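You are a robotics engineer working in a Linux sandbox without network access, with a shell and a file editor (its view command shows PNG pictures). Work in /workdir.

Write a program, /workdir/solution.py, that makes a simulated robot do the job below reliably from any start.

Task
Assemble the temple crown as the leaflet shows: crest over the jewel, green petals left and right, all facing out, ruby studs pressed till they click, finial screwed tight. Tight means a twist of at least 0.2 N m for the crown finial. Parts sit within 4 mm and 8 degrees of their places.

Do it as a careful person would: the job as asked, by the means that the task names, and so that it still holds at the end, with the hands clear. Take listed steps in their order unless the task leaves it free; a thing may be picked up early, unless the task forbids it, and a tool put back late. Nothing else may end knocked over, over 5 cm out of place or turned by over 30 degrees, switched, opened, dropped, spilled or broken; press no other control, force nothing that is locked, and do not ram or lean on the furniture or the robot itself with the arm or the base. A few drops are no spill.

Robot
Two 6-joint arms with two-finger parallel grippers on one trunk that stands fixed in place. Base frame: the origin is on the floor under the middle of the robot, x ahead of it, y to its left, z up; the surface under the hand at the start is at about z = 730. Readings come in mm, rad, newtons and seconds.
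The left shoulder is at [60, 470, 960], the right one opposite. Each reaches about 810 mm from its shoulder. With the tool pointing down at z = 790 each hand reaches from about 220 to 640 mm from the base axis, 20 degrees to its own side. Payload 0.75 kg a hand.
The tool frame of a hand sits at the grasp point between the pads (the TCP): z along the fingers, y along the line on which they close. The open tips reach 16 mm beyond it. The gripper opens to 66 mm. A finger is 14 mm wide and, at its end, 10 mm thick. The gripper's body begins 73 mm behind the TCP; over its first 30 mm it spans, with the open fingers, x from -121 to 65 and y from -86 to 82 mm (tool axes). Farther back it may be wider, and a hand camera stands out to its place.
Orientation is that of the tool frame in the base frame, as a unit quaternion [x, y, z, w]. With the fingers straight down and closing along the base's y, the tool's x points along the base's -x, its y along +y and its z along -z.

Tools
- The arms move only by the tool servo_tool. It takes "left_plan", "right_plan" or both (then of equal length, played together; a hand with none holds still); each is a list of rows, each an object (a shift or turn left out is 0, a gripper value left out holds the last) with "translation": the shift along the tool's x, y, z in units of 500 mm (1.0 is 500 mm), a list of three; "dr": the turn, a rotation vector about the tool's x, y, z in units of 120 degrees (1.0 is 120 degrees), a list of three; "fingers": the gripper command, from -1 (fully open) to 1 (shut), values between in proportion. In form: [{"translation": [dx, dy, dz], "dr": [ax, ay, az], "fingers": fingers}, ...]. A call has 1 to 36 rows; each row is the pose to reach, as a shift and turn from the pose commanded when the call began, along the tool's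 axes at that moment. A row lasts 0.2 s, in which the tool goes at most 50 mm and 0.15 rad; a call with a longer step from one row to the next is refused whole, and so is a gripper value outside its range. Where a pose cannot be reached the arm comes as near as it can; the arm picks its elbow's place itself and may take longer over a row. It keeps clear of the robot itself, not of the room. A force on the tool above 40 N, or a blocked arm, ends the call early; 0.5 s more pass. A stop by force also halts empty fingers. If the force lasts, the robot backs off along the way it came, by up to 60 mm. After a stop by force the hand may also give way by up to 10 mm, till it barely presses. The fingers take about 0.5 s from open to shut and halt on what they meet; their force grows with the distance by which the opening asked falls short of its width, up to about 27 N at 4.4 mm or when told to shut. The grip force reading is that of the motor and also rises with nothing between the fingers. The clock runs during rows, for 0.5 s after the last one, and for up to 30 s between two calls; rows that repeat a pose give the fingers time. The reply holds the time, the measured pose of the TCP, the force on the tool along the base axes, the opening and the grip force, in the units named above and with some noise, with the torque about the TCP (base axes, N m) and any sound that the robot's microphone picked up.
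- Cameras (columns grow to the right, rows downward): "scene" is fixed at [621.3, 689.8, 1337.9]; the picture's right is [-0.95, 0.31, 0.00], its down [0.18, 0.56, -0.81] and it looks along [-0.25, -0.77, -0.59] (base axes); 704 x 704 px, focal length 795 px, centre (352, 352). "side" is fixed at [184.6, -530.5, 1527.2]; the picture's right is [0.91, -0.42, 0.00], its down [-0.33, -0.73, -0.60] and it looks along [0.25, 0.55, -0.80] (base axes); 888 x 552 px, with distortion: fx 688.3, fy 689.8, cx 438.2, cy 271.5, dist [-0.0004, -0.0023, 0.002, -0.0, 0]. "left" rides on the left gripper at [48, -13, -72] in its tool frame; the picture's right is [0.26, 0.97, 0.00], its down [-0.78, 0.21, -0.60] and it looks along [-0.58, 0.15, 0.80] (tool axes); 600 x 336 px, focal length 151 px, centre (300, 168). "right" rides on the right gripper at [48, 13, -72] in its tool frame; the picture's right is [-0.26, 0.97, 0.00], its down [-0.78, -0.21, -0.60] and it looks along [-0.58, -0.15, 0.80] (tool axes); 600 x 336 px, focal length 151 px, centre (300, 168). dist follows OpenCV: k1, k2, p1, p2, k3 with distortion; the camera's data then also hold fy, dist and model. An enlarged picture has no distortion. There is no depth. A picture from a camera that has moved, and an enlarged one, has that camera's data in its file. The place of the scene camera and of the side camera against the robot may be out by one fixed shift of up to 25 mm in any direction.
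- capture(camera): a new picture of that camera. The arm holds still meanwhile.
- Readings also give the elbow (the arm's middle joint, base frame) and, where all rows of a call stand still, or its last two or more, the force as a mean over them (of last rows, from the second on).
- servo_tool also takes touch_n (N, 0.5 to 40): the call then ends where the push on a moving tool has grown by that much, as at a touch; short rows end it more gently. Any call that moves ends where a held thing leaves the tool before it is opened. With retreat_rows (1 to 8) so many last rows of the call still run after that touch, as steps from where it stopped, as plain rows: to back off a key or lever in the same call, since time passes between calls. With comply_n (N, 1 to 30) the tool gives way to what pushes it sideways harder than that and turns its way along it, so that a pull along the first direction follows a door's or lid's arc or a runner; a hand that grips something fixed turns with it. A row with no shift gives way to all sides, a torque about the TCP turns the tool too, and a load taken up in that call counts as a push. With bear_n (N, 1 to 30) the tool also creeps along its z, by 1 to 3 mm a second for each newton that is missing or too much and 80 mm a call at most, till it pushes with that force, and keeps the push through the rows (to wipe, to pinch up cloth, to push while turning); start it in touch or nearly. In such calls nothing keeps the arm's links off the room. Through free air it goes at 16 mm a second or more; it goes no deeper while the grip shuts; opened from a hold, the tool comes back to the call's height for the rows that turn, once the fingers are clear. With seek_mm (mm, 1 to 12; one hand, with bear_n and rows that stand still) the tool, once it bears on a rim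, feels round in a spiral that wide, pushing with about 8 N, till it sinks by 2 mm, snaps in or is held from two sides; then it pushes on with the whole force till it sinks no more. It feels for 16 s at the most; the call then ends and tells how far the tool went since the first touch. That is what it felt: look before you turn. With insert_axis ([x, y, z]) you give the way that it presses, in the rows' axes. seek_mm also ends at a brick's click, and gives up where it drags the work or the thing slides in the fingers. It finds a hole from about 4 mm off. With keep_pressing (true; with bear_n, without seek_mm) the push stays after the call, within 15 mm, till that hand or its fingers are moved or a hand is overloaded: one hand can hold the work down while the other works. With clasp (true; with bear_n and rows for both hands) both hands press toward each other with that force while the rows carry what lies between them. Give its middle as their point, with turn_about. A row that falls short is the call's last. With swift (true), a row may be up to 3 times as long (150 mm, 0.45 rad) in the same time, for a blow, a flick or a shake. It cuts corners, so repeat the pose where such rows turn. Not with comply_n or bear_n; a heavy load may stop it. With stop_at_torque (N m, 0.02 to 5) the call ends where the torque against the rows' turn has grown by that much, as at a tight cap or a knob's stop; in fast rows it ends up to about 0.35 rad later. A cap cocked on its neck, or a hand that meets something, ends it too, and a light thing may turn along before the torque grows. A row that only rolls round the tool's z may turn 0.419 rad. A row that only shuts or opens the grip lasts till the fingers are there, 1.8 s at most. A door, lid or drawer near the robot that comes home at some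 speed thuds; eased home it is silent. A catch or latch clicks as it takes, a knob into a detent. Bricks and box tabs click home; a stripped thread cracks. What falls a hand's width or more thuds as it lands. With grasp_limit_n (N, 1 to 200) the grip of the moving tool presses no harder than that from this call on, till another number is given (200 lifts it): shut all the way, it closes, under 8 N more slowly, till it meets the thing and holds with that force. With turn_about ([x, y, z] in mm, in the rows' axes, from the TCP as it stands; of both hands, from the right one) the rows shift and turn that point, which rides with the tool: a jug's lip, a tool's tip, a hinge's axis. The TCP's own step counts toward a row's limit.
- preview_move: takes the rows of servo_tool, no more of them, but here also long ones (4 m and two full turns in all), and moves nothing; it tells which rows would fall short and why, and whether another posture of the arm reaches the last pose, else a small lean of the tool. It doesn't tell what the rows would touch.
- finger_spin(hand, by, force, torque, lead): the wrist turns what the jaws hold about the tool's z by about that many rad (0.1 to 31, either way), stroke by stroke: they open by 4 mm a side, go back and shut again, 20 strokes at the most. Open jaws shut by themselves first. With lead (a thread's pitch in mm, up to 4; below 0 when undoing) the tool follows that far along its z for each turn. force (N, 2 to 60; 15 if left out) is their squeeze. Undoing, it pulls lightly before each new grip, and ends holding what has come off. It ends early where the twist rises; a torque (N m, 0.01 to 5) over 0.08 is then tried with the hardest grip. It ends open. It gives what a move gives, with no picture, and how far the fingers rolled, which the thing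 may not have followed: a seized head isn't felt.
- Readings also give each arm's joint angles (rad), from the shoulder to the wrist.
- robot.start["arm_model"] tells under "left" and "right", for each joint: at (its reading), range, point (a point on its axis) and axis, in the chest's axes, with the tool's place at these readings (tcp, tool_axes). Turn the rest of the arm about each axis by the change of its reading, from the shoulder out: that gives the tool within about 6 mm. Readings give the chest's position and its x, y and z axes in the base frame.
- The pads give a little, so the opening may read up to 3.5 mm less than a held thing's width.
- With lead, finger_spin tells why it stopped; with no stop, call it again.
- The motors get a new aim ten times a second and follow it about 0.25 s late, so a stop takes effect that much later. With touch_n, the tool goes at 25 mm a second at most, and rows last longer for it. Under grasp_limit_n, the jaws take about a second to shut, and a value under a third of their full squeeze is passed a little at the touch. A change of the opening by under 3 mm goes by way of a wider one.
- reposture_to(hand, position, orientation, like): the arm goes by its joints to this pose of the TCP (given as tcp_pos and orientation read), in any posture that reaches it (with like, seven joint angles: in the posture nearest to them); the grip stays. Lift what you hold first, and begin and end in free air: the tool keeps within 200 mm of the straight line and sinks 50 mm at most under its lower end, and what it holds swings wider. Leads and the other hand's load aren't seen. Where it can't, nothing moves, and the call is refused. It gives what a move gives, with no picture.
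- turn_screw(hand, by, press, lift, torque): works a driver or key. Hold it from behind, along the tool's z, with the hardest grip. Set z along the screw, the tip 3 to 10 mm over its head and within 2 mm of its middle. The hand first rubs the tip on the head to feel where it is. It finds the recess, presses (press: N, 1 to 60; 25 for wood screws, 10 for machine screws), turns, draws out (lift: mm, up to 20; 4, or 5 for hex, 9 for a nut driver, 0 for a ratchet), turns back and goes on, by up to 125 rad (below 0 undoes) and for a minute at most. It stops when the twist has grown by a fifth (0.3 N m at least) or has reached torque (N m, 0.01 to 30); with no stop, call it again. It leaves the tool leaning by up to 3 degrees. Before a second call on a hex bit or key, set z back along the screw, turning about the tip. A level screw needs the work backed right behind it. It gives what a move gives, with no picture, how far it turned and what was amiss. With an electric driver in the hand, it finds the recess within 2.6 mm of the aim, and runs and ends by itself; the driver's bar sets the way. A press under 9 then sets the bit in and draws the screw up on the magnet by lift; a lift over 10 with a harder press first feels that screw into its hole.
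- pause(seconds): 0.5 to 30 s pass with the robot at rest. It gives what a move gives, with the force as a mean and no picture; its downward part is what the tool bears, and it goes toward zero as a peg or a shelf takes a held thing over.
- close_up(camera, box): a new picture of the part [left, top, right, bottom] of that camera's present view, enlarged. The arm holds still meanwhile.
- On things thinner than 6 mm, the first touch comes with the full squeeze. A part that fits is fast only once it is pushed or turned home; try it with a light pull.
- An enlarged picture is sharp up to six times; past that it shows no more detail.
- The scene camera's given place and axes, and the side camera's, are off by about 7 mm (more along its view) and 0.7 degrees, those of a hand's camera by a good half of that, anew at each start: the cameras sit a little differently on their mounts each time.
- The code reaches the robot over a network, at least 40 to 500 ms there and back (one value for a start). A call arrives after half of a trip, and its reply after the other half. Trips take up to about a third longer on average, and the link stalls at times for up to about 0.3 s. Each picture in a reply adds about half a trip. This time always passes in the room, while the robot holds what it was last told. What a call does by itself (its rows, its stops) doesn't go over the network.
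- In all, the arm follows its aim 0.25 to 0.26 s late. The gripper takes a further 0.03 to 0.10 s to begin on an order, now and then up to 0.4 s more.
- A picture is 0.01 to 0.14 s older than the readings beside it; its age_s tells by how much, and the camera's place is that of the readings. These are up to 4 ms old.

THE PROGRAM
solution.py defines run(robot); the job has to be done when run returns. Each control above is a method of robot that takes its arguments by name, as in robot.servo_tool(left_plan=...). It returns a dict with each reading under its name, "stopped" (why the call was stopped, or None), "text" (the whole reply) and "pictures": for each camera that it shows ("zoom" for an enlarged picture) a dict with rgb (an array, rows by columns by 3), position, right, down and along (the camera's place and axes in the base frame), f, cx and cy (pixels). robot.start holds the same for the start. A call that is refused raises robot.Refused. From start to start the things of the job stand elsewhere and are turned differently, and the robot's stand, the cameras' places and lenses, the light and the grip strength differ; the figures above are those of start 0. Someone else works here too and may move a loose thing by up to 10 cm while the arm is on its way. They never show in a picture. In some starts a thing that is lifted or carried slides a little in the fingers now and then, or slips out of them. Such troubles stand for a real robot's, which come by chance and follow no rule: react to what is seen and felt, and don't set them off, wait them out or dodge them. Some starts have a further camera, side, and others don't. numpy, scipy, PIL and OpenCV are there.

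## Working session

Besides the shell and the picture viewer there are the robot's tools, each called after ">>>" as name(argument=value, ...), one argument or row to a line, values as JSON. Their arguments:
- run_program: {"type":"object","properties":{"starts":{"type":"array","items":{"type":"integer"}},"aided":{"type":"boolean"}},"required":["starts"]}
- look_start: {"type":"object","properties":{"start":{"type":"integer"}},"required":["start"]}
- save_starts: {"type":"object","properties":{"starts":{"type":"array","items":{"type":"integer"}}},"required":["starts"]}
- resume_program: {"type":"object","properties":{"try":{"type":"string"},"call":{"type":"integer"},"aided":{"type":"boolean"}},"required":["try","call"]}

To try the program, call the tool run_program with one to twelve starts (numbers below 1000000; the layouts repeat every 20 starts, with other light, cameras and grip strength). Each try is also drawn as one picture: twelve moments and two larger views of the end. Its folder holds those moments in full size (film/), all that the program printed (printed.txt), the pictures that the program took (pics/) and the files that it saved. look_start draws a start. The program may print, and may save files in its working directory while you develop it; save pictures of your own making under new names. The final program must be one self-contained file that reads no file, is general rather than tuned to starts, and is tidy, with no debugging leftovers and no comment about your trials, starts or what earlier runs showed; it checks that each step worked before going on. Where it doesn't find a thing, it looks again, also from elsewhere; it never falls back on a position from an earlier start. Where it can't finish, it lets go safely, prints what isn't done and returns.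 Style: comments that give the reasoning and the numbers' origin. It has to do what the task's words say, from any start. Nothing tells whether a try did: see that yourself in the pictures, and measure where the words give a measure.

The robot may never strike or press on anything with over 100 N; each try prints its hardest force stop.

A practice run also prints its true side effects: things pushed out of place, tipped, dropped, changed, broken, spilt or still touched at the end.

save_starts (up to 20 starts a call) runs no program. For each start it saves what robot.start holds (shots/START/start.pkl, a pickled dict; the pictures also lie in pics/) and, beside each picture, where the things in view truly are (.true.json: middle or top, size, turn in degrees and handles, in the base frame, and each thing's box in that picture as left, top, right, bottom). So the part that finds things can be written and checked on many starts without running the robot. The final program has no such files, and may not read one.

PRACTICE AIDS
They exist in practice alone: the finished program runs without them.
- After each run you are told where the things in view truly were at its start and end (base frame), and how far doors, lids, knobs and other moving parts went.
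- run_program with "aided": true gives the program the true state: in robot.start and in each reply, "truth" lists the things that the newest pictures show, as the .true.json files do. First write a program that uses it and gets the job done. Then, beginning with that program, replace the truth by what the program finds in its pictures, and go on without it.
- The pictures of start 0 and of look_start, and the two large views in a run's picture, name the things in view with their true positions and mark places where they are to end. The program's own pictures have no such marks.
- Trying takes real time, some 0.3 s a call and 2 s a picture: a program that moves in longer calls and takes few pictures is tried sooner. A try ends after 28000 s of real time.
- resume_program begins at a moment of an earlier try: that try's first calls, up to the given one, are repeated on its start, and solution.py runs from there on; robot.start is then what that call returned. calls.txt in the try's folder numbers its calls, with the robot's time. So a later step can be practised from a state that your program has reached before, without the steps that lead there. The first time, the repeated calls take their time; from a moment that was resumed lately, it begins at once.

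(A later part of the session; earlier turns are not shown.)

```bash
cd /workdir && sed -n '104,180p' runs/029_start120/log.txt | cut -c1-200; echo ...; sed -n '355,400p' runs/029_start120/log.txt | cut -c1-200
```

```text
[352 672]   fit base 4 v 3626 0.76 [-0.6 -0.8  0.2] [0.2 0.  0.1]
[352 672]   fit wide tier 4 v 1047 0.77 [-0.4 -0.  -0.1] [-0.1 -0.1 -1.6]
[352 672] SHIFTED ('stretch', 8) [4.  2.6 0.1] [ 0.6  0.8 -0. ]
[352 672] finial access 13.036390039161446
[352 672] == finial [187.9 176.2  -0.1] -> [-84.  60.   0.] L 20.3 lean 23
[356 713]   fit finial 1 v 194 0.72 [ 0.7 -0.2 -0.3] [-0.2 -0.3  0.1]
[360 717]   fit finial 1 v 183 0.7 [ 0.1 -0.  -0.2] [0.2 0.6 0.6]
[365 723]   descend [-0.1  1.4 25.8] -> [ 0.2 -0.6  0.3] in 5 turn [ 0.8 -0.3  0.6]
[366 724]   grip 0 w 24.7 f 23.7 moved [-0.5 -0.1 -0.2]
[377 741]   descend [ 0.3  0.4 13.3] -> [ 0.2 -0.5  3.1] in 2 turn [-0.3 -0.1  0.1]
[378 742]   sink to 1 True [ 0.4 -1.   0.6] in 1 F [-0.5, 5.3, 2.1]
[379 743]    press 3 [-0.3 -1.4 -0.7] F [-0.1, -0.8, 4.4] w 24.7
[379 743]   sink to 1 True [-0.3 -1.4 -0.7] in 0 F [-0.1, -0.8, 4.4]
[380 744]    press 6 [ 0.3 -1.6 -1.4] F [0.4, -1.0, 7.3] w 24.7
[382 746]   grip 33.7 w 33.6 f 0.0 moved [-1.   0.5 -0.1]
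[384 750] == finial [-84.  60.   0.] -> [  3.5   2.9 164.1] R 13.9 lean 0
[388 766]   fit finial 1 v 210 0.73 [-0.9 -1.7 -0. ] [-0.8 -0.1 -0. ]
[392 771]   fit finial 1 v 192 0.71 [-0.1  0.1  0. ] [0.2 0.1 0.3]
[396 776]   descend [-1.  -2.5 22.5] -> [ 0.2  0.7 -0.1] in 4 turn [ 0.1 -0.4 -0.3]
[397 777]   grip 0 w 24.6 f 23.7 moved [-1.1  0.1 -0.4]
[406 793]   fit base 2 v 716 0.72 [-0.8 -0.1  0. ] [-0.   0.1 -0.2]
[406 793]   fit wide tier 2 v 256 0.84 [-1.3  0.1 -0.1] [-0.  -0.  -0.6]
[413 808]   descend [ 0.  -0.5 23.2] -> [ 0.2 -0.2  9.1] in 7 turn [0.9 0.6 0.6]
[417 812]   sink to 4.8 False [-0.6  0.1  6.3] in 4 F [4.9, 6.5, 7.1]
[420 813]   fit base 2 v 655 0.76 [ 0.5 -0.  -0.2] [-0.1  0.1 -0.4]
[420 813]   fit wide tier 2 v 201 0.83 [ 0.3 -0.6 -0.3] [0.  0.  1.3]
[420 813]    thread 0 [-1.2 -0.3  5.7] F [-5.0, -5.6, 9.0] w 24.6
[422 822]    roll q6 -1.640 tip [ 0.2  0.1 11.9] w 24.6 F [-1.2, -1.8, 12.9] M [-0.08, 0.09, 0.1]
[423 824]    roll q6 -0.805 tip [-0.2 -0.2 11.5] w 24.6 F [-5.6, -6.8, 9.1] M [0.1, -0.06, 0.11]
[424 826]    roll q6 0.027 tip [-1.3  0.2 10.7] w 24.6 F [1.4, 2.4, 14.4] M [-0.08, 0.07, 0.12]
[425 828]    roll q6 0.862 tip [-1.2  0.9 10.7] w 24.6 F [0.0, 1.2, 14.7] M [-0.09, 0.13, 0.07]
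[426 831]    roll q6 1.692 tip [-1.   1.6 10.4] w 24.6 F [1.8, 3.0, 13.7] M [-0.03, 0.14, 0.1]
[427 833]    roll q6 2.522 tip [-0.3  2.  10.1] w 24.6 F [-2.4, -3.4, 8.3] M [0.02, -0.04, 0.11]
[430 836]   grip 36 w 35.6 f 0.1 moved [ 0.6 -0.1 -1.7]
[435 845]   fit base 3 v 1785 0.7 [ 0.8  0.9 -0. ] [ 0.1 -0.1  0.5]
[435 845]   fit wide tier 3 v 731 0.8 [0.8 0.5 0.4] [ 0.   0.  -0.7]
[435 845]   fit finial 3 v 177 0.69 [-1.5 -0.1 -1.1] [ -0.2   0.1 -10. ]
[435 845]    height 4.4 q6 -2.506 tip [-0.5 -0.2  4.7] w 35.6 F [0.1, -0.5, -0.7] M [-0.02, 0.05, -0.08]
[435 845]   descend [  1.3  -0.2 -12.8] -> [  1.3  -0.2 -12.8] in 0 turn [ 0.3 -0.4  2.7]
[439 865]   descend [-46.1 -49.  -37.3] -> [-46.1 -49.  -37.3] in 0 turn [-18.6  15.2   5.1]
[441 870]    !! servo_tool stopped in row 8 (right hand): the force on the tool passed its limit at 45 N (the readings are from after the stop); the commanded pose is now the measured one ['stopped in
[441 870]   descend [-42.7 -46.3 -38.2] -> [-42.7 -46.3 -38.2] in 0 turn [-18.4  14.    5.9]
[444 878]    !! servo_tool stopped in row 6 (right hand): the force on the tool passed its limit at 41 N (the readings are from after the stop); the commanded pose is now the measured one ['stopped in
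[444 878]   descend [-45.6 -49.8 -38. ] -> [-45.6 -49.8 -38. ] in 0 turn [-19.8  14.3   6.6]
[447 885]    !! servo_tool stopped in row 4 (right hand): the force on the tool passed its limit at 40 N (the readings are from after the stop); the commanded pose is now the measured one ['stopped in
[447 885]   descend [-43.9 -51.2 -39.1] -> [-43.9 -51.2 -39.1] in 0 turn [-20.3  13.6   7.6]
[450 893]    !! servo_tool stopped in row 8 (right hand): the force on the tool passed its limit at 47 N (the readings are from after the stop); the commanded pose is now the measured one ['stopped in
[450 893]   descend [-40.9 -54.9 -38.4] -> [-40.9 -54.9 -38.4] in 0 turn [-21.6  12.9   9.5]
[453 901]    !! servo_tool stopped in row 6 (right hand): the force on the tool passed its limit at 41 N (the readings are from after the stop); the commanded pose is now the measured one ['stopped in
[453 901] PRINT Trouble with the finial: the right hand doesn't get to its grip.
[459 911]   fit base 4 v 3153 0.64 [0.4 1.8 0.2] [0.1 0.  6.2]
[459 911]   fit wide tier 4 v 846 0.72 [-0.4  0.3  0.3] [-0.1 -0.1 -0.5]
[465 933]   fit base 3 v 1976 0.73 [ 0.1 -0.3 -0.2] [-0.1  0.1 -0. ]
[465 933]   fit wide tier 3 v 751 0.79 [-0.  -0.2 -0.1] [ 0.  -0.1  0. ]
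[465 933]   fit finial 3 v 191 0.69 [1.  0.7 0.8] [ 0.1  0.2 -0. ]
[465 933]    height 5.1 q6 -2.497 tip [-2.6 -2.9 12.3] w 36.1 F [-2.3, -1.3, 0.0] M [-0.02, 0.05, -0.07]
[465 933]   descend [-2.1 -3.3 -5.9] -> [-2.1 -3.3 -5.9] in 0 turn [-1.7  1.2  2.3]
[469 954]    !! servo_tool stopped in row 7 (right hand): the force on the tool passed its limit at 46 N (the readings are from after the stop); the commanded pose is now the measured one ['stopped in
[469 954]   descend [-48.7 -50.  -40.5] -> [-48.7 -50.  -40.5] in 0 turn [-19.3  15.2   3.7]
[472 961]    !! servo_tool stopped in row 4 (right hand): the force on the tool passed its limit at 40 N (the readings are from after the stop); the commanded pose is now the measured one ['stopped in
[472 961]   descend [-48.7 -50.4 -38.9] -> [-48.7 -50.4 -38.9] in 0 turn [-19.3  14.6   3.8]
[475 968]    !! servo_tool stopped in row 4 (right hand): the force on the tool passed its limit at 40 N (the readings are from after the stop); the commanded pose is now the measured one ['stopped in
[475 968]   descend [-49.  -52.2 -38.8] -> [-49.  -52.2 -38.8] in 0 turn [-19.8  14.4   4.3]
[478 976]    !! servo_tool stopped in row 8 (right hand): the force on the tool passed its limit at 47 N (the readings are from after the stop); the commanded pose is now the measured one ['stopped in
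[478 976]   descend [-47.4 -53.3 -39.1] -> [-47.4 -53.3 -39.1] in 0 turn [-20.5  14.    5.1]
[481 984]    !! servo_tool stopped in row 8 (right hand): the force on the tool passed its limit at 46 N (the readings are from after the stop); the commanded pose is now the measured one ['stopped in
[481 984]   descend [-42.8 -55.4 -39.9] -> [-42.8 -55.4 -39.9] in 0 turn [-21.3  13.1   6.6]
[484 992]    !! servo_tool stopped in row 8 (right hand): the force on the tool passed its limit at 46 N (the readings are from after the stop); the commanded pose is now the measured one ['stopped in
[484 992] PRINT Trouble with the finial: the right hand doesn't get to its grip.
[491 1006]   fit base 4 v 1211 0.25 [10.1 -9.7  0. ] [0.  0.  3.4]
[491 1006] PRINT Trouble with the finial: the base isn't where it was.
[495 1006]   fit base 4 v 4532 0.79 [ 19.4 -28.4  -0.1] [  0.    0.  -16.2]
[500 1033]   fit base 4 v 4192 0.72 [-0.   0.4  0.1] [0.1 0.  0. ]
[500 1033]   fit wide tier 4 v 992 0.73 [-0.4 -0.3  0.1] [-0.1 -0.1 -0.3]
[506 1054]   fit base 3 v 2059 0.72 [0.1 0.2 0. ] [-0.  -0.   0.3]
[506 1054]   fit wide tier 3 v 787 0.82 [ 0.  -0.2 -0.1] [ 0.  -0.1 -0.1]
[506 1054]   fit finial 3 v 294 0.76 [-0.   0.1  0.6] [0.1 0.4 0. ]
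...
[773 1527]   fit wide tier 3 v 269 0.76 [-0. -0. -0.] [-0.  0. -0.]
[785 1562]   fit base 3 v 903 0.69 [-0.1  0.2  0.2] [ 0.   0.  -0.1]
[785 1562]   fit wide tier 3 v 275 0.75 [-0.   0.   0.1] [-0.  0.  0.]
[789 1578]   descend [-0.5 -1.6 29.6] -> [-0.2  0.2 15.5] in 4 turn [-0.4 -0.3 -0.1]
[790 1578]   sink to 11 False [ 0.3  0.4 15.4] in 1 F [3.9, 3.4, 7.7]
[791 1579]    nudge 5 [ 0.3  0.4 15.5] F [1.0, 1.7, 11.9] w 2.9
[807 1601]   fit base 3 v 900 0.7 [ 0.1 -0.  -0. ] [ 0.  -0.  -0.1]
[807 1601]   fit wide tier 3 v 276 0.78 [-0. -0.  0.] [-0.   0.   0.1]
[821 1638]   fit base 3 v 936 0.71 [-0.1  0.1  0.1] [-0.   0.   0.1]
[821 1638]   fit wide tier 3 v 274 0.78 [-0. -0. -0.] [-0.   0.  -0.1]
[823 1653] PRINT Trouble with the halo: something is in the way of the right hand.
[836 1665]   fit base 3 v 832 0.65 [ 0.  -0.2 -0.1] [ 0.1 -0.1 -0.2]
[836 1665]   fit wide tier 3 v 269 0.78 [ 0.1 -0.1 -0.1] [-0.   0.   0.2]
[851 1706]   fit base 3 v 931 0.73 [-0. -0.  0.] [-0.  0. -0.]
[851 1706]   fit wide tier 3 v 266 0.76 [-0.1  0.1  0.1] [ 0.   0.  -0.1]
[853 1721] PRINT Trouble with the halo: something is in the way of the right hand.
[864 1734]   fit base 3 v 1406 0.71 [ 0.  0. -0.] [ 0.1 -0.   0.1]
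[864 1734]   fit wide tier 3 v 310 0.75 [-0. -0.  0.] [ 0.  -0.1 -0.3]
[877 1769]   fit base 3 v 1399 0.7 [-0.1  0.1  0.1] [-0.  -0.  -0.1]
[877 1769]   fit wide tier 3 v 322 0.76 [-0.   0.1  0.1] [-0.  -0.  -0.1]
[879 1787] PRINT Trouble with the halo: something is in the way of the right hand.
[906 1846] PRINT Trouble with the halo: something is in the way of the right hand.
[927 1887] CRASH Traceback (most recent call last):
  File "solution.py", line 2511, in run
    try: f(robot)
         ~^^^^^^^
  File "solution.py", line 2676, in run
    def run(robot): _run(begin(robot))
                    ~~~~^^^^^^^^^^^^^^
  File "solution.py", line 2463, in run
    job.assemble()
    ~~~~~~~~~~~~^^
  File "solution.py", line 2440, in assemble
    self.mount(kind, place)
    ~~~~~~~~~~^^^^^^^^^^^^^
  File "solution.py", line 2414, in mount
    self.free_hands(attempt > 3)
    ~~~~~~~~~~~~~~~^^^^^^^^^^^^^
  File "solution.py", line 2388, in free_hands
    self.set_down(arm, thing, anyhow)
    ~~~~~~~~~~~~~^^^^^^^^^^^^^^^^^^^^
  File "solution.py", line 2100, in set_down
    self.put(arm, thing, places[np.argmin(costs)])
    ~~~~~~~~^^^^^^^^^^^^^^^^^^^^^^^^^^^^^^^^^^^^^^
  File "solution.py", line 1996, in put
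    place, seat, tip = self.insert(arm, thing, place)
```

```bash
cd /workdir && cat src/f_arm.py
```

```text
# ---------------------------------------------------------------------------------------------
# The arms.  Link lengths and joint ranges are those of robot.start["arm_model"].
# ---------------------------------------------------------------------------------------------

UPPER_ARM, FOREARM, HAND = np.array([60.0, 0, 300]), 300.0, 199.7
# Joint angles that are used: inside the ranges, and away from a straight or folded elbow and from
# a straight wrist, where the arm follows badly.
LOWEST = np.array([-2.5, -0.65, 0.55, -2.6, 0.3, -2.9])
HIGHEST = np.array([2.5, 1.15, 2.5, 2.6, 2.1, 2.9])
STRETCH = np.array([0, 0, 0.1, 0, 0, 0])  # where nothing else serves, the elbow may be so much straighter
CONTACT = 6.0  # N; in free air, friction reads less than that
STIFFNESS = np.array([100, 250, 200, 45, 80, 10]) * 1e3  # N mm for each rad that a joint is off its aim


def forward(q):
    """Tool poses in the shoulder's frame, for one or many sets of six joint angles."""
    q = np.moveaxis(np.asarray(q, float), -1, 0)
    upper = rz(q[0]) @ ry(q[1])
    fore = upper @ ry(q[2])
    hand = fore @ rz(q[3]) @ ry(q[4]) @ rz(q[5])
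    return pose(upper @ UPPER_ARM + fore[..., 2] * FOREARM + hand[..., 2] * HAND, hand)


def backward(T):
    """Joint angles with the elbow up; beyond the reach the elbow comes out straight."""
    wrist = T[..., :3, 3] - T[..., :3, 2] * HAND
    upper, crank = norm(UPPER_ARM), np.arctan2(UPPER_ARM[0], UPPER_ARM[2])
    bend = np.arccos(np.clip(((wrist ** 2).sum(-1) - upper ** 2 - FOREARM ** 2) / (2 * upper * FOREARM), -1, 1))
    waist = np.arctan2(wrist[..., 1], wrist[..., 0])
    shoulder = (np.arctan2(np.hypot(wrist[..., 0], wrist[..., 1]), wrist[..., 2]) - crank
                - np.arctan2(FOREARM * np.sin(bend), upper + FOREARM * np.cos(bend)))
    M = ry(-shoulder - bend - crank) @ rz(-waist) @ T[..., :3, :3]
    return np.stack([waist, shoulder, bend + crank, np.arctan2(M[..., 1, 2], M[..., 0, 2]),
                     np.arccos(np.clip(M[..., 2, 2], -1, 1)), np.arctan2(M[..., 2, 1], -M[..., 2, 0])], -1)


def play(q):
    """How far friction lets each joint rest on either side of its aim (rad), as steps to and fro show.
    The shoulder's friction grows with its load, that is with how far out the wrist is."""
    out = (ry(q[1]) @ UPPER_ARM)[0] + FOREARM * np.sin(q[1] + q[2])
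    return np.array([3, 0.0275 * max(out, 330), 6, 1.5, 1.5, 4]) * 1e-3


def slack(q, stretched=False):
    """How far the joints stay inside the angles that are used (rad); below 0 outside them."""
    return np.minimum(q - LOWEST + stretched * STRETCH, HIGHEST - q).min(-1)


class Arm:
    """One arm with its hand camera.  Poses are true ones, in the tray frame; joint angles are as read."""

    # How far the joints' zeros (6), the shoulder's frame (6) and the camera's mount (6) may be off.
    DOUBT = np.r_[0.01, 0.01, 0.02, 0.05, 0.05, 0.05, [15] * 3, [0.01] * 3, [4] * 3, [0.007] * 3]

    def __init__(self, robot, side, tray):
        self.robot, self.side = robot, side
        self.shoulder = np.add(robot.start["chest position"], robot.start["arm_model"][side]["point"][1])
        self.root = inv(tray) @ pose(self.shoulder)
        self.errors, self.sightings, self.nudge = np.zeros(18), [], np.eye(4)
        self.opening, self.gripped, self.heard = 66.0, 0.0, []
        self.take(robot.start)
        # A picture tells the tool's pose too, by its camera's; the two readings differ by a fixed shift.
        self.whole = View(robot.start["pictures"][side])
        told = self.whole.told
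        self.mount = pose([48.35, 12.8 if side == "right" else -12.8, -72.4], forward(self.q)[:3, :3].T @ told[:3, :3])
        self.bias = forward(self.q)[:3, 3] - (told @ inv(self.mount))[:3, 3]
        self.resume()
        self.adrift = False

    # --- readings and the calibrated model ---

    def read(self, name):
        return self.reply[f"{self.side}_{name}"]

    def take(self, reply):
        self.reply = reply
        self.heard += re.findall(r"\w+", " ".join(re.findall("heard:(.*)", reply["text"])))
        self.q = backward(pose(self.read("tcp_pos") - self.shoulder,
                               Rotation.from_quat(self.read("orientation")).as_matrix()))

    @property
    def width(self):
        return self.read("gripper_width")

    @property
    def push(self):
        """The upward force on the tool (N); friction alone reads up to 3 going down and -5 going up."""
        return self.read("wrist_force")[2]

    @property
    def tool(self):
        return self.tool_at(self.q)

    T = tool  # as the carrier of what it holds

    @property
    def lens(self):
        """The camera's pose in the tool frame."""
        return self.mount @ small(self.errors[12:])

    def tool_at(self, q):
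        return self.nudge @ self.root @ small(self.errors[6:12]) @ forward(q + self.errors[:6])

    def joints_for(self, T):
        return backward(inv(self.nudge @ self.root @ small(self.errors[6:12])) @ T) - self.errors[:6]

    def learn(self, view, information):
        """Fits the arm's errors to all views of the tray so far, of which this is the newest."""
        # What the model can't follow: about 0.3 mm and 0.1 degrees at the tool.
        lever = np.eye(6)
        lever[:3, 3:] = np.cross(self.tool[:3, 3], np.eye(3)).T
        rest = lever @ np.linalg.inv(belief(0.3, 0.1)) @ lever.T
        weight = np.linalg.inv(np.linalg.inv(information) + rest)
        self.sightings.append((self.q, inv(view.T), np.linalg.cholesky(weight).T))
        q, tray, roots = (np.array(column) for column in zip(*self.sightings))

        def misfit(e):
            return gap(np.eye(4), self.root @ small(e[6:12]) @ forward(q + e[:6]) @ self.mount @ small(e[12:]) @ tray)

        def residuals(e):
            r = (roots @ misfit(e)[..., None])[..., 0]
            r /= (1 + (r ** 2).sum(1, keepdims=True) / 25) ** 0.25  # one bad fit mustn't spoil the rest
            return np.r_[r.ravel(), e / self.DOUBT]

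        self.errors = least_squares(residuals, self.errors, x_scale=self.DOUBT, method="lm").x
        # That rest holds for poses near this one, so it is made up for until the next view.
        self.nudge = small(-rest @ weight @ misfit(self.errors)[-1])

    # --- pictures ---

    def picture(self, at=None, zoom=1):
        """A view from the hand camera, enlarged about the point `at`."""
        whole = self.whole.at(self.tool @ self.lens)
        half = whole.size / zoom / 2
        middle = whole.size / 2 if at is None else np.clip(whole.project(at), half, whole.size - half)
        reply = self.robot.close_up(camera=self.side, box=np.r_[middle - half, middle + half].tolist())
        view = View(reply["pictures"]["zoom"])
        self.q = backward(shifted(view.told @ inv(self.mount), self.bias))
        view.T = self.tool @ self.lens
        return view

    def links(self, q):
        """The poses of the upper arm and of the forearm."""
        upper = self.root @ pose(R=rz(q[..., 0]) @ ry(q[..., 1]))
        return upper, upper @ pose(UPPER_ARM, ry(q[..., 2]))

    def solids(self, q, width):
        """The two fingers, the hand and the links at these joint angles."""
        tool = self.tool_at(q)
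        fingers = [(self, shape, tool @ pose(side * width / 2 * Y)) for side, shape in FINGERS.items()]
        return fingers + [(self, HAND_BODY, tool)] + [(self, LINK, T) for T in self.links(q)]

    # --- moves ---

    def resume(self):
        """Takes the readings for the aim, after the robot has set that by itself."""
        self.aim = self.goal = self.q
        self.sag, self.edge, self.adrift = np.zeros(6), np.zeros(6), True

    def anchor(self):
        """Makes the aim known again, in free air: rows only tell how far it is to move."""
        q = self.q
        try:
            self.take(self.robot.reposture_to(hand=self.side, position=self.read("tcp_pos"),
                                              orientation=self.read("orientation"), like=self.read("joint angles")))
        except self.robot.Refused:
            return
        self.resume()
        self.aim, self.goal, self.adrift = q, q, False

    def send(self, aims):
        """Plays these aims for the joints, a row each; a row that would be too long is split.
        False if the arm was stopped, or fell short."""
        aims = np.vstack([self.aim, aims])
        d = gap(forward(aims[:-1]), forward(aims[1:]))
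        counts = np.maximum(np.linalg.norm(d[:, :3], axis=1) / 45, np.linalg.norm(d[:, 3:], axis=1) / 0.14) + 1
        aims = np.vstack([np.linspace(a, b, int(n) + 1)[1:] for a, b, n in zip(aims, aims[1:], counts)])
        for first in range(0, len(aims), 36):
            part = aims[first:first + 36]
            steps = gap(np.eye(4), inv(forward(self.aim)) @ forward(part))
            plan = [{"translation": (s[:3] / 500).tolist(), "dr": (s[3:] / (120 * DEG)).tolist(),
                     "fingers": float(np.clip(1 - self.opening / 33, -1, 1))} for s in steps]
            self.take(self.robot.servo_tool(**{self.side + "_plan": plan}))
            self.aim = part[-1]
            if self.reply["stopped"] or "out of reach" in self.reply["text"]:
                self.resume()
                return False
        return True

    def follow(self, goals, opening=None):
        """Leads the joints through the goals, and makes up for sag and friction."""
        aims = []
        for goal in np.clip(goals, LOWEST - 0.1, HIGHEST + 0.05):
            self.edge = np.where(np.abs(goal - self.goal) > 1e-4, np.sign(goal - self.goal), self.edge)
            self.goal = goal
            aims.append(goal + self.sag + play(goal) * self.edge)
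        if opening is not None:
            self.opening = opening
        return self.send(aims)

    def swing(self, corners, opening=None):
        """Goes through these joint angles, straight in joint space, and eases off at both ends."""
        corners = np.array([self.goal] + list(corners))
        fine = np.vstack([np.linspace(a, b, 30) for a, b in zip(corners, corners[1:])])
        T = forward(fine)
        d = gap(T[:-1], T[1:])
        # A row may go 50 mm and turn 0.15 rad; the rest is left for the change of friction.
        cost = np.maximum(np.linalg.norm(d[:, :3], axis=1) / 35, np.linalg.norm(d[:, 3:], axis=1) / 0.115)
        way = np.r_[0, np.cumsum(cost + 1e-9)]
        count = int(way[-1]) + 2
        at = np.interp(np.arange(1, count + 1), [0, 1, count - 1, count], [0, 0.5, count - 1.5, count - 1])
        goals = np.array([np.interp(at / (count - 1) * way[-1], way, column) for column in fine.T]).T
        return self.follow(goals, opening)

    def glide(self, T, step):
        """Goes straight to the pose T, at so many mm a row."""
        start = self.tool_at(self.goal)
        d = gap(start, T)
        count = int(max(norm(d[:3]) / step, norm(d[3:]) / 0.1)) + 1
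        return self.follow([self.joints_for(between(start, T, k / count)) for k in range(1, count + 1)])

    def grip(self, opening):
        """Sets the fingers; the second row gives them time."""
        return self.follow([self.goal] * 2, opening)

    def miss(self, T, point=(0, 0, 0)):
        """Where a point that rides with the tool is, from where it would be at the pose T."""
        return apply(self.tool, point) - apply(T, point)

    def levers(self, point):
        """How a point that rides with the tool shifts (mm) and turns with each joint (6 x 6, for a rad)."""
        return gap(self.tool @ pose(point), self.tool_at(self.q + 1e-4 * np.eye(6)) @ pose(point)).T / 1e-4

    def steer(self, T, drop, point):
        """One step down the upright through the pose T, which also corrects the aim sideways."""
        level = shifted(T, self.miss(T, point)[2] * Z)
        here, goal = self.joints_for(level), self.joints_for(shifted(level, -drop * Z))
        # Each move strays by some 0.4 mm, so a small miss is only made up for in part.
        gain = np.interp(norm(self.miss(T, point)[:2]), [0.5, 2], [0.5, 0.9])
        wanted = step = goal - here + gain * (here - self.q)
        # Turning a joint back across its play is unsure by mm.  So where one of the stiff joints would
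        # have to for a small step, it waits, as long as the others can stand in for it.
        levers = self.levers(point) * np.c_[[1, 1, 1, 20, 20, 20]]  # a degree counts as 0.35 mm
        waiting = np.zeros(6, bool)
        for joint in (1, 2, 0, 5, 1):
            if step[joint] * self.edge[joint] < 0 and abs(step[joint]) < 0.015:
                trial = waiting | (np.arange(6) == joint)
                other = np.linalg.lstsq(levers * ~trial, levers @ wanted, rcond=1e-3)[0] * ~trial
                if norm(levers @ (other - wanted)) < 0.45:
                    waiting, step = trial, other
        edge = np.where(step != 0, np.sign(step), self.edge)
        self.goal, self.sag, self.edge = goal, self.sag + self.goal + step - goal, edge
        if not self.send(np.linspace(self.aim, goal + self.sag + play(goal) * edge, int(drop / 8) + 2)[1:]):
            raise Trouble(f"the {self.side} hand was stopped on its way down")

    def descend(self, T, height, within, point=TIP):
        """Goes down through free air until that point is so high over where it is at the pose T, and
        no more than `within` aside.  The arm repeats to half a mm as long as it keeps going one way."""
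        spare = 2
        for _ in range(25):
            miss, before = self.miss(T, point), (self.aim, self.goal, self.sag, self.edge)
            left = miss[2] - height
            if left > 0.4 + within / 2:
                self.steer(T, min(left, max(0.6 * left, 2.5 * within)), point)
            elif norm(miss[:2]) > within and left > -1.5 and spare:
                self.steer(T, 0, point)
                spare -= 1
            else:
                return
            if self.push > CONTACT:  # steering on would only press harder, so the last step is taken back
                blocked = self.miss(T, point)[2] - height > 5
                aim, self.goal, self.sag, self.edge = before
                self.send([aim] * 2)
                if blocked:
                    raise Trouble(f"something is in the way of the {self.side} hand")
                return

    def reach(self, T, within):
        """Goes down to the pose T.  Now and then a step overshoots; then it is done again from higher up."""
        for _ in range(6):
            self.descend(T, 0, within)
            miss = self.miss(T, TIP)
            if abs(miss[2]) < 1.8 and norm(miss[:2]) < within + 1.2:
                return
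            self.lift(14 - miss[2], 5)
        raise Trouble(f"the {self.side} hand doesn't get to its grip")

    def lift(self, height, step=15.0):
        """Raises the tool by so many mm as read, which may take a higher aim; False if it is held fast."""
        top = self.tool[2, 3] + height
        for _ in range(4):
            left = top - self.tool[2, 3]
            if left < 2.5:
                break
            if not self.glide(shifted(self.tool_at(self.goal), left * Z), step) or self.push < -12:
                return False
        return True

    def settle(self):
        """Takes the height at which the tool is held up for its goal."""
        goal = self.tool_at(self.goal)
        self.goal = self.joints_for(shifted(goal, (self.tool[2, 3] - goal[2, 3]) * Z))

    def bear(self, force, point):
        """Bears down on what stops that point, with about so many N beyond the friction, by 2 N a row.

        A lower goal would push sideways as well, since the arm is softer in some ways than in others;
        so each joint's aim is moved by what its share of this force bends it."""
        self.settle()
        bend = -self.levers(point)[2] / STIFFNESS
        aim = self.goal + self.sag + play(self.goal) * np.sign(bend) + force * bend
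        self.edge = np.sign(bend)
        return self.send(np.linspace(self.aim, aim, int(abs(force - self.push) / 2) + 2)[1:])

    def relax(self):
        """Stops pushing, without moving: the aims go to the middle of the joints' play."""
        self.settle()
        self.edge = np.zeros(6)
        self.send([self.goal + self.sag] * 2)

    def roll(self, angle):
        """Turns the last joint to this angle, and keeps the aims of the others."""
        turn = (angle - self.goal[5]) * np.eye(6)[5]
        self.goal = self.goal + turn
        return self.send(np.linspace(self.aim, self.aim + turn, int(abs(turn[5]) / 0.13) + 2)[1:])
```

```bash
cd /workdir && tail -22 runs/029_start120/log.txt | cut -c1-200; cat src/h_plan.py
```

```text
    arm.descend(planned, place.depth + 15, 3)
    ~~~~~~~~~~~^^^^^^^^^^^^^^^^^^^^^^^^^^^^^^
  File "solution.py", line 2566, in g
    ctx=after(s,a,None,True); r=f(s,*a,**k); after(s,a,r,ctx); return r
                                ~^^^^^^^^^^
  File "solution.py", line 874, in descend
    self.steer(T, min(left, max(0.6 * left, 2.5 * within)), point)
    ~~~~~~~~~~^^^^^^^^^^^^^^^^^^^^^^^^^^^^^^^^^^^^^^^^^^^^^^^^^^^^
  File "solution.py", line 863, in steer
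    if not self.send(np.linspace(self.aim, goal + self.sag + play(goal) * edge, int(drop / 8) + 2)[1:]):
           ~~~~~~~~~^^^^^^^^^^^^^^^^^^^^^^^^^^^^^^^^^^^^^^^^^^^^^^^^^^^^^^^^^^^^^^^^^^^^^^^^^^^^^^^^^^^
  File "solution.py", line 2612, in send
    q0=s.q.copy(); a0=s.aim.copy(); r=_send(s,aims,**o)
                                      ~~~~~^^^^^^^^^^^^
  File "solution.py", line 793, in send
    self.take(self.robot.servo_tool(**{self.side + "_plan": plan}))
              ~~~~~~~~~~~~~~~~~~~~~^^^^^^^^^^^^^^^^^^^^^^^^^^^^^^^
  File "solution.py", line 2486, in g
    if s.clock>CAP or time.time()-T0>REAL_CAP: raise KeyError('cap')
                                               ^^^^^^^^^^^^^^^^^^^^^
KeyError: 'cap'

# ---------------------------------------------------------------------------------------------
# Room to move.  Hands come to the work straight from above, so a map of heights tells it all.
# ---------------------------------------------------------------------------------------------

def placed_pieces(shape, T):
    return [(apply(T, corners), planes @ inv(T)) for corners, planes in zip(shape.pieces, shape.planes)]


class Relief:
    """The heights of all that stands about, a pixel to the mm."""

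    CORNER, SIZE = np.array([-330, -660]), np.array([800, 1320])

    def __init__(self, solids, ground=None):
        """solids: (shape, pose) of all that stands on another relief or on the table."""
        height = np.full(self.SIZE, TABLE, np.float32) if ground is None else ground.height.copy()
        for corners, planes in (piece for solid in solids for piece in placed_pieces(*solid)):
            low = np.clip(corners.min(0)[:2] - self.CORNER, 0, self.SIZE).astype(int)
            high = np.clip(corners.max(0)[:2] - self.CORNER + 2, 0, self.SIZE).astype(int)
            area = np.s_[low[0]:high[0], low[1]:high[1]]
            xy = np.moveaxis(np.mgrid[area], 0, -1) + self.CORNER
            bottom, top = passage(planes, np.dstack([xy, 0 * xy[..., 0]]), Z)
            height[area] = np.maximum(height[area], np.where(bottom < top, top, TABLE))
        self.height, self.grown = height, {}

    def widened(self, margin):
        if margin not in self.grown:
            disc = cv2.getStructuringElement(cv2.MORPH_ELLIPSE, (2 * margin + 1,) * 2)
            self.grown[margin] = cv2.dilate(np.ceil(self.height).astype(np.int16), disc).ravel()
        return self.grown[margin]

    def cells(self, T, points):
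        """The map's cells under the points at each of the poses T, and the points' heights."""
        P = T[:, :3, :3].astype(np.float32) @ points.T.astype(np.float32) + T[:, :3, 3:].astype(np.float32)
        i, j = (np.clip(P[:, k] - self.CORNER[k] + 0.5, 0, self.SIZE[k] - 1).astype(np.int32) for k in (0, 1))
        return i * self.SIZE[1] + j, P[:, 2]

    def under(self, T, points):
        return self.height.ravel()[self.cells(T, points)[0]]

    def rise(self, T, points, margins):
        """How far the points at each of the poses T must rise to be clear by each sideways margin."""
        cells, heights = self.cells(T, points)
        return np.array([(self.widened(margin)[cells] - heights).max(1) for margin in margins])

    def squeeze(self, T, width):
        """The cost of having the hand at the poses T: 0 with 6 mm around the fingers, inf where it hits."""
        fingers = self.rise(T, finger_points(width), (1, 2, 3, 4, 6)) < 0
        body = self.rise(T, HAND_BODY.points, (4, 6, 8, 11, 15)) < -6
        return np.array([np.inf, 8, 4, 2, 1, 0])[(fingers & body).sum(0)]


class Passage:
    """Tells where an arm is free to travel, with its fingers so far open and the points of its load."""

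    # On its way the arm strays by up to a cm sideways and sags by up to 15 mm.  The narrower
    # margins do only near the ends of a route.
    ASIDE, BELOW = (15, 8, 4, 2), np.array([22, 12, 6, 2])

    def __init__(self, arm, relief, width, loads):
        self.arm, self.relief = arm, relief
        self.points = np.vstack([finger_points(width)[::3], HAND_BODY.points] + loads)

    def headroom(self, T):
        """How far the hand must rise from the pose T to travel freely."""
        return self.relief.rise(T[None], self.points, self.ASIDE[:1])[0, 0] + self.BELOW[0] + 1

    def grade(self, q):
        """How many of the margins hand and forearm keep at these joint angles."""
        rise = np.maximum(self.relief.rise(self.arm.tool_at(q), self.points, self.ASIDE),
                          self.relief.rise(self.arm.links(q)[1], LINK.points, self.ASIDE))
        return (rise < -self.BELOW[:, None]).sum(0)

    def route(self, start, goal):
        """The joint angles at the corners of a free route, found among random ones near the straight one."""
        ends = np.array([start, goal])
        spots, grades = self.arm.tool_at(ends)[:, :3, 3], self.grade(ends)

        def free(q):
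            near = np.linalg.norm(self.arm.tool_at(q)[:, None, :3, 3] - spots, axis=-1) < 50
            return self.grade(q) >= np.where(near, grades, len(self.ASIDE)).min(1)

        def length(step):
            return np.linalg.norm(step * [500, 500, 400, 250, 250, 150], axis=-1)

        rng = np.random.default_rng(0)
        along = np.clip(rng.uniform(-0.3, 1.3, (400, 1)), 0, 1)
        aside = rng.normal(size=(400, 6)) * [0.15, 0.3, 0.3, 0.3, 0.3, 0.2] * rng.uniform(0, 1.3, (400, 1))
        nodes = np.clip(start + along * (goal - start) + aside, LOWEST, HIGHEST)
        nodes = np.vstack([ends, nodes[free(nodes)]])
        cost = length(nodes[:, None] - nodes) + 30
        # Only the legs of the shortest route are checked.  A blocked one is struck out, and its
        # corners are made dearer, since their other legs are likely to be blocked as well.
        for _ in range(1500):
            lengths, before = dijkstra(cost, indices=1, return_predecessors=True)
            if np.isinf(lengths[0]):
                break
            route = [0]
            while route[-1] != 1:
                route.append(before[route[-1]])
            for i, j in zip(route, route[1:]):
                if not free(np.linspace(nodes[i], nodes[j], int(length(nodes[i] - nodes[j]) / 6) + 5)).all():
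                    cost[i, j] = cost[j, i] = np.inf
                    cost[[i, j]] += 20
                    break
            else:
                return nodes[route[1:]]
        raise Trouble(f"there is no free way for the {self.arm.side} arm")


def furniture(tray):
    """The mat, the racks, the slanted leaflet beyond them, the corner's walls, and the robot's own platform
    with the 2 cm that the robot keeps from it."""
    pieces = [np.vstack([box((268, 470), (-400, 400), [TABLE]), box((418, 470), (-400, 400), [240])]),
              box((-330, 470), (-660, -640), (TABLE, 900)), box((460, 470), (-660, 660), (TABLE, 900)),
              apply(inv(tray), box((-100, 190), (-700, 700), (700, 830)))]
    return Relief([(shape, pose()) for shape in [Shape(pieces, spacing=100), SLAB] + RACK_SHAPES])


def opening_for(width, spare):
    return np.minimum(width + spare, 66.0)


# How much wider than a part the fingers open to take and to leave it, and how much room they need
# to put it: it does no harm if they brush something as they open.
TAKING, LEAVING, PUTTING = 14.0, 7.0, 3.5
STRETCH_COST = 10.0  # more than that of the tightest squeeze


class Access:
    """The cheapest yaw in which each arm can hold a part by each of its grips at a place.

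    cost and turn have a row for each arm and a column for each grip."""

    def __init__(self, arms, relief, kind, place, spare):
        self.place = place
        T = place.T @ kind.turns[None] @ kind.grips[:, None]
        tilt = np.arccos(np.clip(-T[..., 2, 2], -1, 1))
        # The joints need room where the part sits, and where it has come clear: by 25 mm, or by 12 at a stretch.
        seated, just_clear, clear = (np.array([arm.joints_for(shifted(T, height * Z)) for arm in arms])
                                     for height in (0, place.depth + 12, place.depth + 25))
        room = np.minimum(slack(seated), slack(clear))
        usable = (np.minimum(slack(seated, True), slack(just_clear, True)) > 0) & (tilt < place.lean)
        cost = np.full(tilt.shape, np.inf)
        for width in np.unique(kind.widths):
            these = usable.any(0) & (kind.widths == width)[:, None]
            if these.any():
                cost[these] = relief.squeeze(T[these], opening_for(width, spare))
        cost = cost + (tilt / (45 * DEG)) ** 2 + 3 * ramp(room, 0.3, 0) ** 2 - 0.3 * np.minimum(room, 0.8)
        cost[room < 0] += STRETCH_COST
        cost[~usable] = np.inf
        cost[[arm is place.on for arm in arms]] = np.inf
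        self.cost, self.turn = cost.min(-1), cost.argmin(-1)

    def best(self, what):
        """The indices of the cheapest arm, grip and yaw."""
        i, index = np.unravel_index(self.cost.argmin(), self.cost.shape)
        if np.isinf(self.cost[i, index]):
            raise Trouble(f"no hand can get at the {what}")
        return i, index, self.turn[i, index]


def best_carry(source, target):
    """The cheapest (cost, arm's index, grip's index) that serves at both places."""
    cost = source.cost + target.cost
    return (cost.min(),) + np.unravel_index(cost.argmin(), cost.shape)
```

```bash
cd /workdir && cat src/l_handling.py
```

```text
# ---------------------------------------------------------------------------------------------
# Taking and putting
# ---------------------------------------------------------------------------------------------

# Offsets of the tries at a mouth, which takes a part from about 1.5 mm off.  A try that fails may
# turn the part in the fingers, so each group of tries follows a new measurement.
PECKS = [np.zeros((1, 3)), np.zeros((1, 3)), 1.7 * heading(np.array([0, 180, 90, 270]) * DEG),
         2.8 * heading(np.array([45, 225, 135, 315]) * DEG)]


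class Handler(Surveyor):
    """Takes one thing, and puts it into one place."""

    def grasp(self, arm, thing, index, turn):
        """Shuts the fingers on a thing by the grip of this index, with the yaw `turn` among those that look
        the same; returns the pose that the tool is meant to have."""
        kind = thing.kind
        hold, width = kind.grips[index], kind.widths[index]
        thing.place = thing.place.turned(kind.turns[turn])
        planned = thing.T
        self.hover(arm, thing.T @ hold, 45, float(opening_for(width, TAKING)))
        self.take_bearings(arm, thing.middle)
        self.confirm(arm, thing)
        if differ(planned, thing.T, 12, 20):
            raise Trouble(f"the {kind.name} has been moved")
        top = apply(thing.T, thing.shape.points)[:, 2].max()
        arm.descend(thing.T @ hold, min(top - apply(thing.T @ hold, TIP)[2] + 10, 26), 3)
        self.confirm(arm, thing)
        arm.reach(thing.T @ hold, 1.0)
        arm.grip(0)
        # The pads give, so the opening reads up to 3.5 mm less than the width.
        if not max(width - 5, width / 3) < arm.width < width + 2:
            self.withdraw(arm)
            raise Trouble(f"the fingers didn't close on the {kind.name}")
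        return thing.T @ hold

    def take(self, arm, thing, index, turn):
        """Grasps a thing and lifts it clear."""
        T, hold, place = self.grasp(arm, thing, index, turn), thing.kind.grips[index], thing.place
        arm.gripped, thing.hold, thing.haunts, thing.fast = arm.width, hold, [place], False
        thing.place = Place(arm, small(gap(pose(), inv(arm.tool) @ T) * [1, 0, 1, 0, 1, 0]) @ inv(hold))
        if self.offering:
            self.offering.grip(float(opening_for(self.offering.width + 3, TAKING)))
        if not arm.lift(place.depth + 10, 4):
            self.let_go(arm, thing, place)
            raise Trouble(f"the {thing.kind.name} is stuck")
        self.rise(arm)
        self.end_offer()
        self.check_hold(arm, thing)

    def slide_base(self, to):
        """Draws the crown over the mat by its topmost tier, which the spindle goes through."""
        tier = max((thing for thing in self.crown() if thing.kind in BEADS), key=lambda thing: thing.T[2, 3])
        i, index, turn = Access(self.arms, self.relief(tier), tier.kind, tier.place, TAKING).best(tier.kind.name)
        arm = self.arms[i]
        T = self.grasp(arm, tier, index, turn)
        arm.glide(shifted(arm.tool_at(arm.goal), (to - self.base.T[:3, 3]) * [1, 1, 0]), 3)
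        self.base.move(shifted(self.base.T, arm.miss(T, TIP) * [1, 1, 0]))
        arm.relax()
        self.withdraw(arm)
        self.view_crown()

    def check_hold(self, arm, thing):
        if arm.width < arm.gripped / 2:
            thing.place, thing.lost = Place(None, thing.T), True
            raise Trouble(f"the {thing.kind.name} has slipped out of the fingers")

    def offer(self, arm, thing, q):
        """Holds the thing up for the other hand to take."""
        self.park(self.other(arm))
        self.travel(arm, q)
        self.check_hold(arm, thing)
        self.offering = arm

    def end_offer(self):
        """The hand on top leaves first."""
        if self.offering:
            self.park(self.other(self.offering))
            giver, self.offering = self.offering, None
            self.park(giver)

    def access_as_held(self, arm, thing, place):
        """Where the real grip doesn't serve, the planned one stands in if they differ as a measurement errs."""
        real = inv(thing.place.seat)
        for hold in (real, thing.hold):
            access = Access([arm], self.relief(), thing.kind.held(hold, arm.width + 2), place, PUTTING)
            if np.isfinite(access.cost[0, 0]) or differ(thing.hold, real, 4, 7):
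                break
        return access

    def present(self, arm, thing):
        """Shows the thing to a fixed camera from the fingers' side, where a swing can't be mistaken."""
        self.rise(arm)
        q = arm.goal + self.rng.normal(size=(1500, 6)) * [0.25, 0.2, 0.3, 0.4, 0.4, 1.5]
        T, points = arm.tool_at(q), apply(thing.place.seat, thing.shape.points)
        usable = (slack(q) > 0.1) & (T[:, 2, 2] < -0.6) & (self.passage(arm).grade(q) == len(Passage.ASIDE))

        def shown(q, view):
            P = apply(arm.tool_at(q), points)
            hidden = [shape.hides(S, view.eye, P) for _, shape, S in arm.solids(q, arm.width)]
            return (view.sees(P, 30) & ~np.any(hidden, 0)).mean() - 0.05 * norm(q - arm.goal)

        choices = [(q[i], view) for view in self.cameras.values() for i in
                   np.flatnonzero(usable & (np.abs((unit(view.eye - T[:, :3, 3]) * T[:, :3, 1]).sum(1)) > 0.6))[:40]]
        if choices:
            self.travel(arm, max(choices, key=lambda choice: shown(*choice))[0])
            self.check_hold(arm, thing)
            radius = thing.shape.radius + 30
            views = [self.look_close(arm, thing.middle, radius)] + self.watchers(thing.middle, radius, [thing])
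            self.note(views, thing)  # DEV
            self.measure_in_hand(arm, thing, views, True)

    def line_up(self, arm, thing, place, roll=None):
        """Holds the thing just over its place and measures both; returns the place in the yaw to use.
        roll: the angle that the last joint is to have, for a round thing."""
        presented = False
        for _ in range(4):
            access = self.access_as_held(arm, thing, place)
            if np.isinf(access.cost[0, 0]):
                break
            turn = access.turn[0, 0]
            if roll is not None:
                turn = np.abs(arm.joints_for(place.T @ thing.kind.turns @ inv(thing.place.seat))[:, 5] - roll).argmin()
            turned_place = place.turned(thing.kind.turns[turn])
            planned = turned_place.T @ inv(thing.place.seat)
            self.hover(arm, planned, place.depth + 35)
            self.check_hold(arm, thing)
            thing.haunts = [turned_place]
            self.take_bearings(arm, place.T[:3, 3])
            arm.descend(planned, place.depth + 15, 3)
            self.check_hold(arm, thing)
            at = apply(thing.T, thing.shape.low[2] * Z)
            views = [self.look_close(arm, at, thing.shape.radius + 30)] + self.watchers(at, 70, [thing])
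            self.note(views, thing)  # DEV
            if place.on is not None:
                self.measure_crown(views)
            if not self.measure_in_hand(arm, thing, views) and not presented:
                self.present(arm, thing)
                presented = True
            elif differ(planned, turned_place.T @ inv(thing.place.seat), 6, 8):
                self.rise(arm)
            else:
                return turned_place
        raise Trouble(f"the {thing.kind.name} sits askew in the fingers")

    def sink(self, arm, seat, tip, height, stride):
        """Lowers the tool until the tip is so high over its seat; False if it is held up on the way."""
        for _ in range(60):
            left = arm.miss(seat, tip)[2] - height
            if left < 0.3:
                return True
            if arm.push > CONTACT:
                break
            arm.glide(shifted(arm.tool_at(arm.goal), -np.clip(left + 0.5, 2, stride) * Z), 3)
        return False

    def enter(self, arm, seat, tip, depth):
        """Feels the tip into a mouth that is so high over its seat."""
        arm.descend(seat, depth + 1.8, 0.6, tip)
        # On the mouth's chamfer it takes a few N more to make the arm give way sideways.
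        if not self.sink(arm, seat, tip, depth - 4, 2.5):
            arm.bear(6, tip)
            self.mark("nudge", arm, seat, tip, 5)  # DEV
        # A part that swings over in the fingers lets the hand down, too, but pushes it aside.
        miss = arm.miss(seat, tip)
        return miss[2] < depth - 3 and norm(miss[:2]) < 4 or snapped(arm.heard)

    def insert(self, arm, thing, place):
        """Gets the thing started in its place; returns that, the tool's pose there and the thing's tip."""
        for offsets in PECKS:
            turned_place = self.line_up(arm, thing, place)
            seat, tip = turned_place.T @ inv(thing.place.seat), apply(thing.place.seat, thing.shape.low[2] * Z)
            for offset in offsets:
                if not place.depth or self.enter(arm, shifted(seat, offset), tip, place.depth):
                    return turned_place, seat, tip
                arm.relax()
                arm.lift(12, 5)
                self.check_hold(arm, thing)
            self.present(arm, thing)
        raise Trouble(f"the {thing.kind.name} doesn't go in")

    def put(self, arm, thing, place):
        arm.heard.clear()
        place, seat, tip = self.insert(arm, thing, place)
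        if not place.depth:
            arm.descend(seat, 3, 1.5, tip)
        for force in (3, 6, 9, 12):
            self.sink(arm, seat, tip, 1, 12)
            arm.bear(force, tip)
            self.mark("press", arm, seat, tip, force)  # DEV
            if arm.miss(seat, tip)[2] < 3.5 and arm.push > CONTACT - 1.5 or snapped(arm.heard):
                break
        else:
            raise Trouble(f"the {thing.kind.name} doesn't go down to its seat")
        if thing.kind is STUD and place.on is not None:
            self.snap(arm, tip)
        self.let_go(arm, thing, place)
        thing.fast = snapped(arm.heard)

    def snap(self, arm, point):
        """Presses harder and harder until a stud is heard to snap in; most do at under 10 N."""
        for force in (7, 12, 17, 22):
            if not snapped(arm.heard):
                arm.bear(force, point)

    def press_home(self, stud):
        """Presses a stud that stands in its hole down with the shut fingertips."""
        pusher = Kind("fingertips", STUD.shape, across(STUD.shape.high[2], 0.0, 0), 36)
        i, index, turn = Access(self.arms, self.relief(stud), pusher, stud.place, 0).best(stud.kind.name)
        arm, hold = self.arms[i], pusher.turns[turn] @ pusher.grips[index]
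        self.hover(arm, stud.T @ hold, 45, 20)
        self.take_bearings(arm, stud.middle)
        self.confirm(arm, stud)
        arm.grip(0)
        arm.descend(stud.T @ hold, 7, 0.8)
        arm.heard.clear()
        self.sink(arm, stud.T @ hold, TIP, -3, 2.5)
        self.snap(arm, TIP)
        stud.fast = snapped(arm.heard)
        self.mark("pushed", arm, stud.T @ hold, TIP, stud.fast)  # DEV
        arm.relax()
        arm.lift(20, 5)
        self.rise(arm, 25)
        if not stud.fast:
            raise Trouble("the ruby stud doesn't click")

    def let_go(self, arm, thing, place):
        arm.relax()
        thing.place, thing.haunts = place, []
        self.withdraw(arm)

    def withdraw(self, arm):
        arm.grip(float(opening_for(arm.width + 2, LEAVING)))
        arm.lift(20, 5)
        self.rise(arm, 25)


def snapped(sounds):
    """Whether a stud is fast after these sounds: it snaps in, and pops out."""
    return [sound for sound in sounds if sound in ("snap", "click", "pop")][-1:] in (["snap"], ["click"])
```

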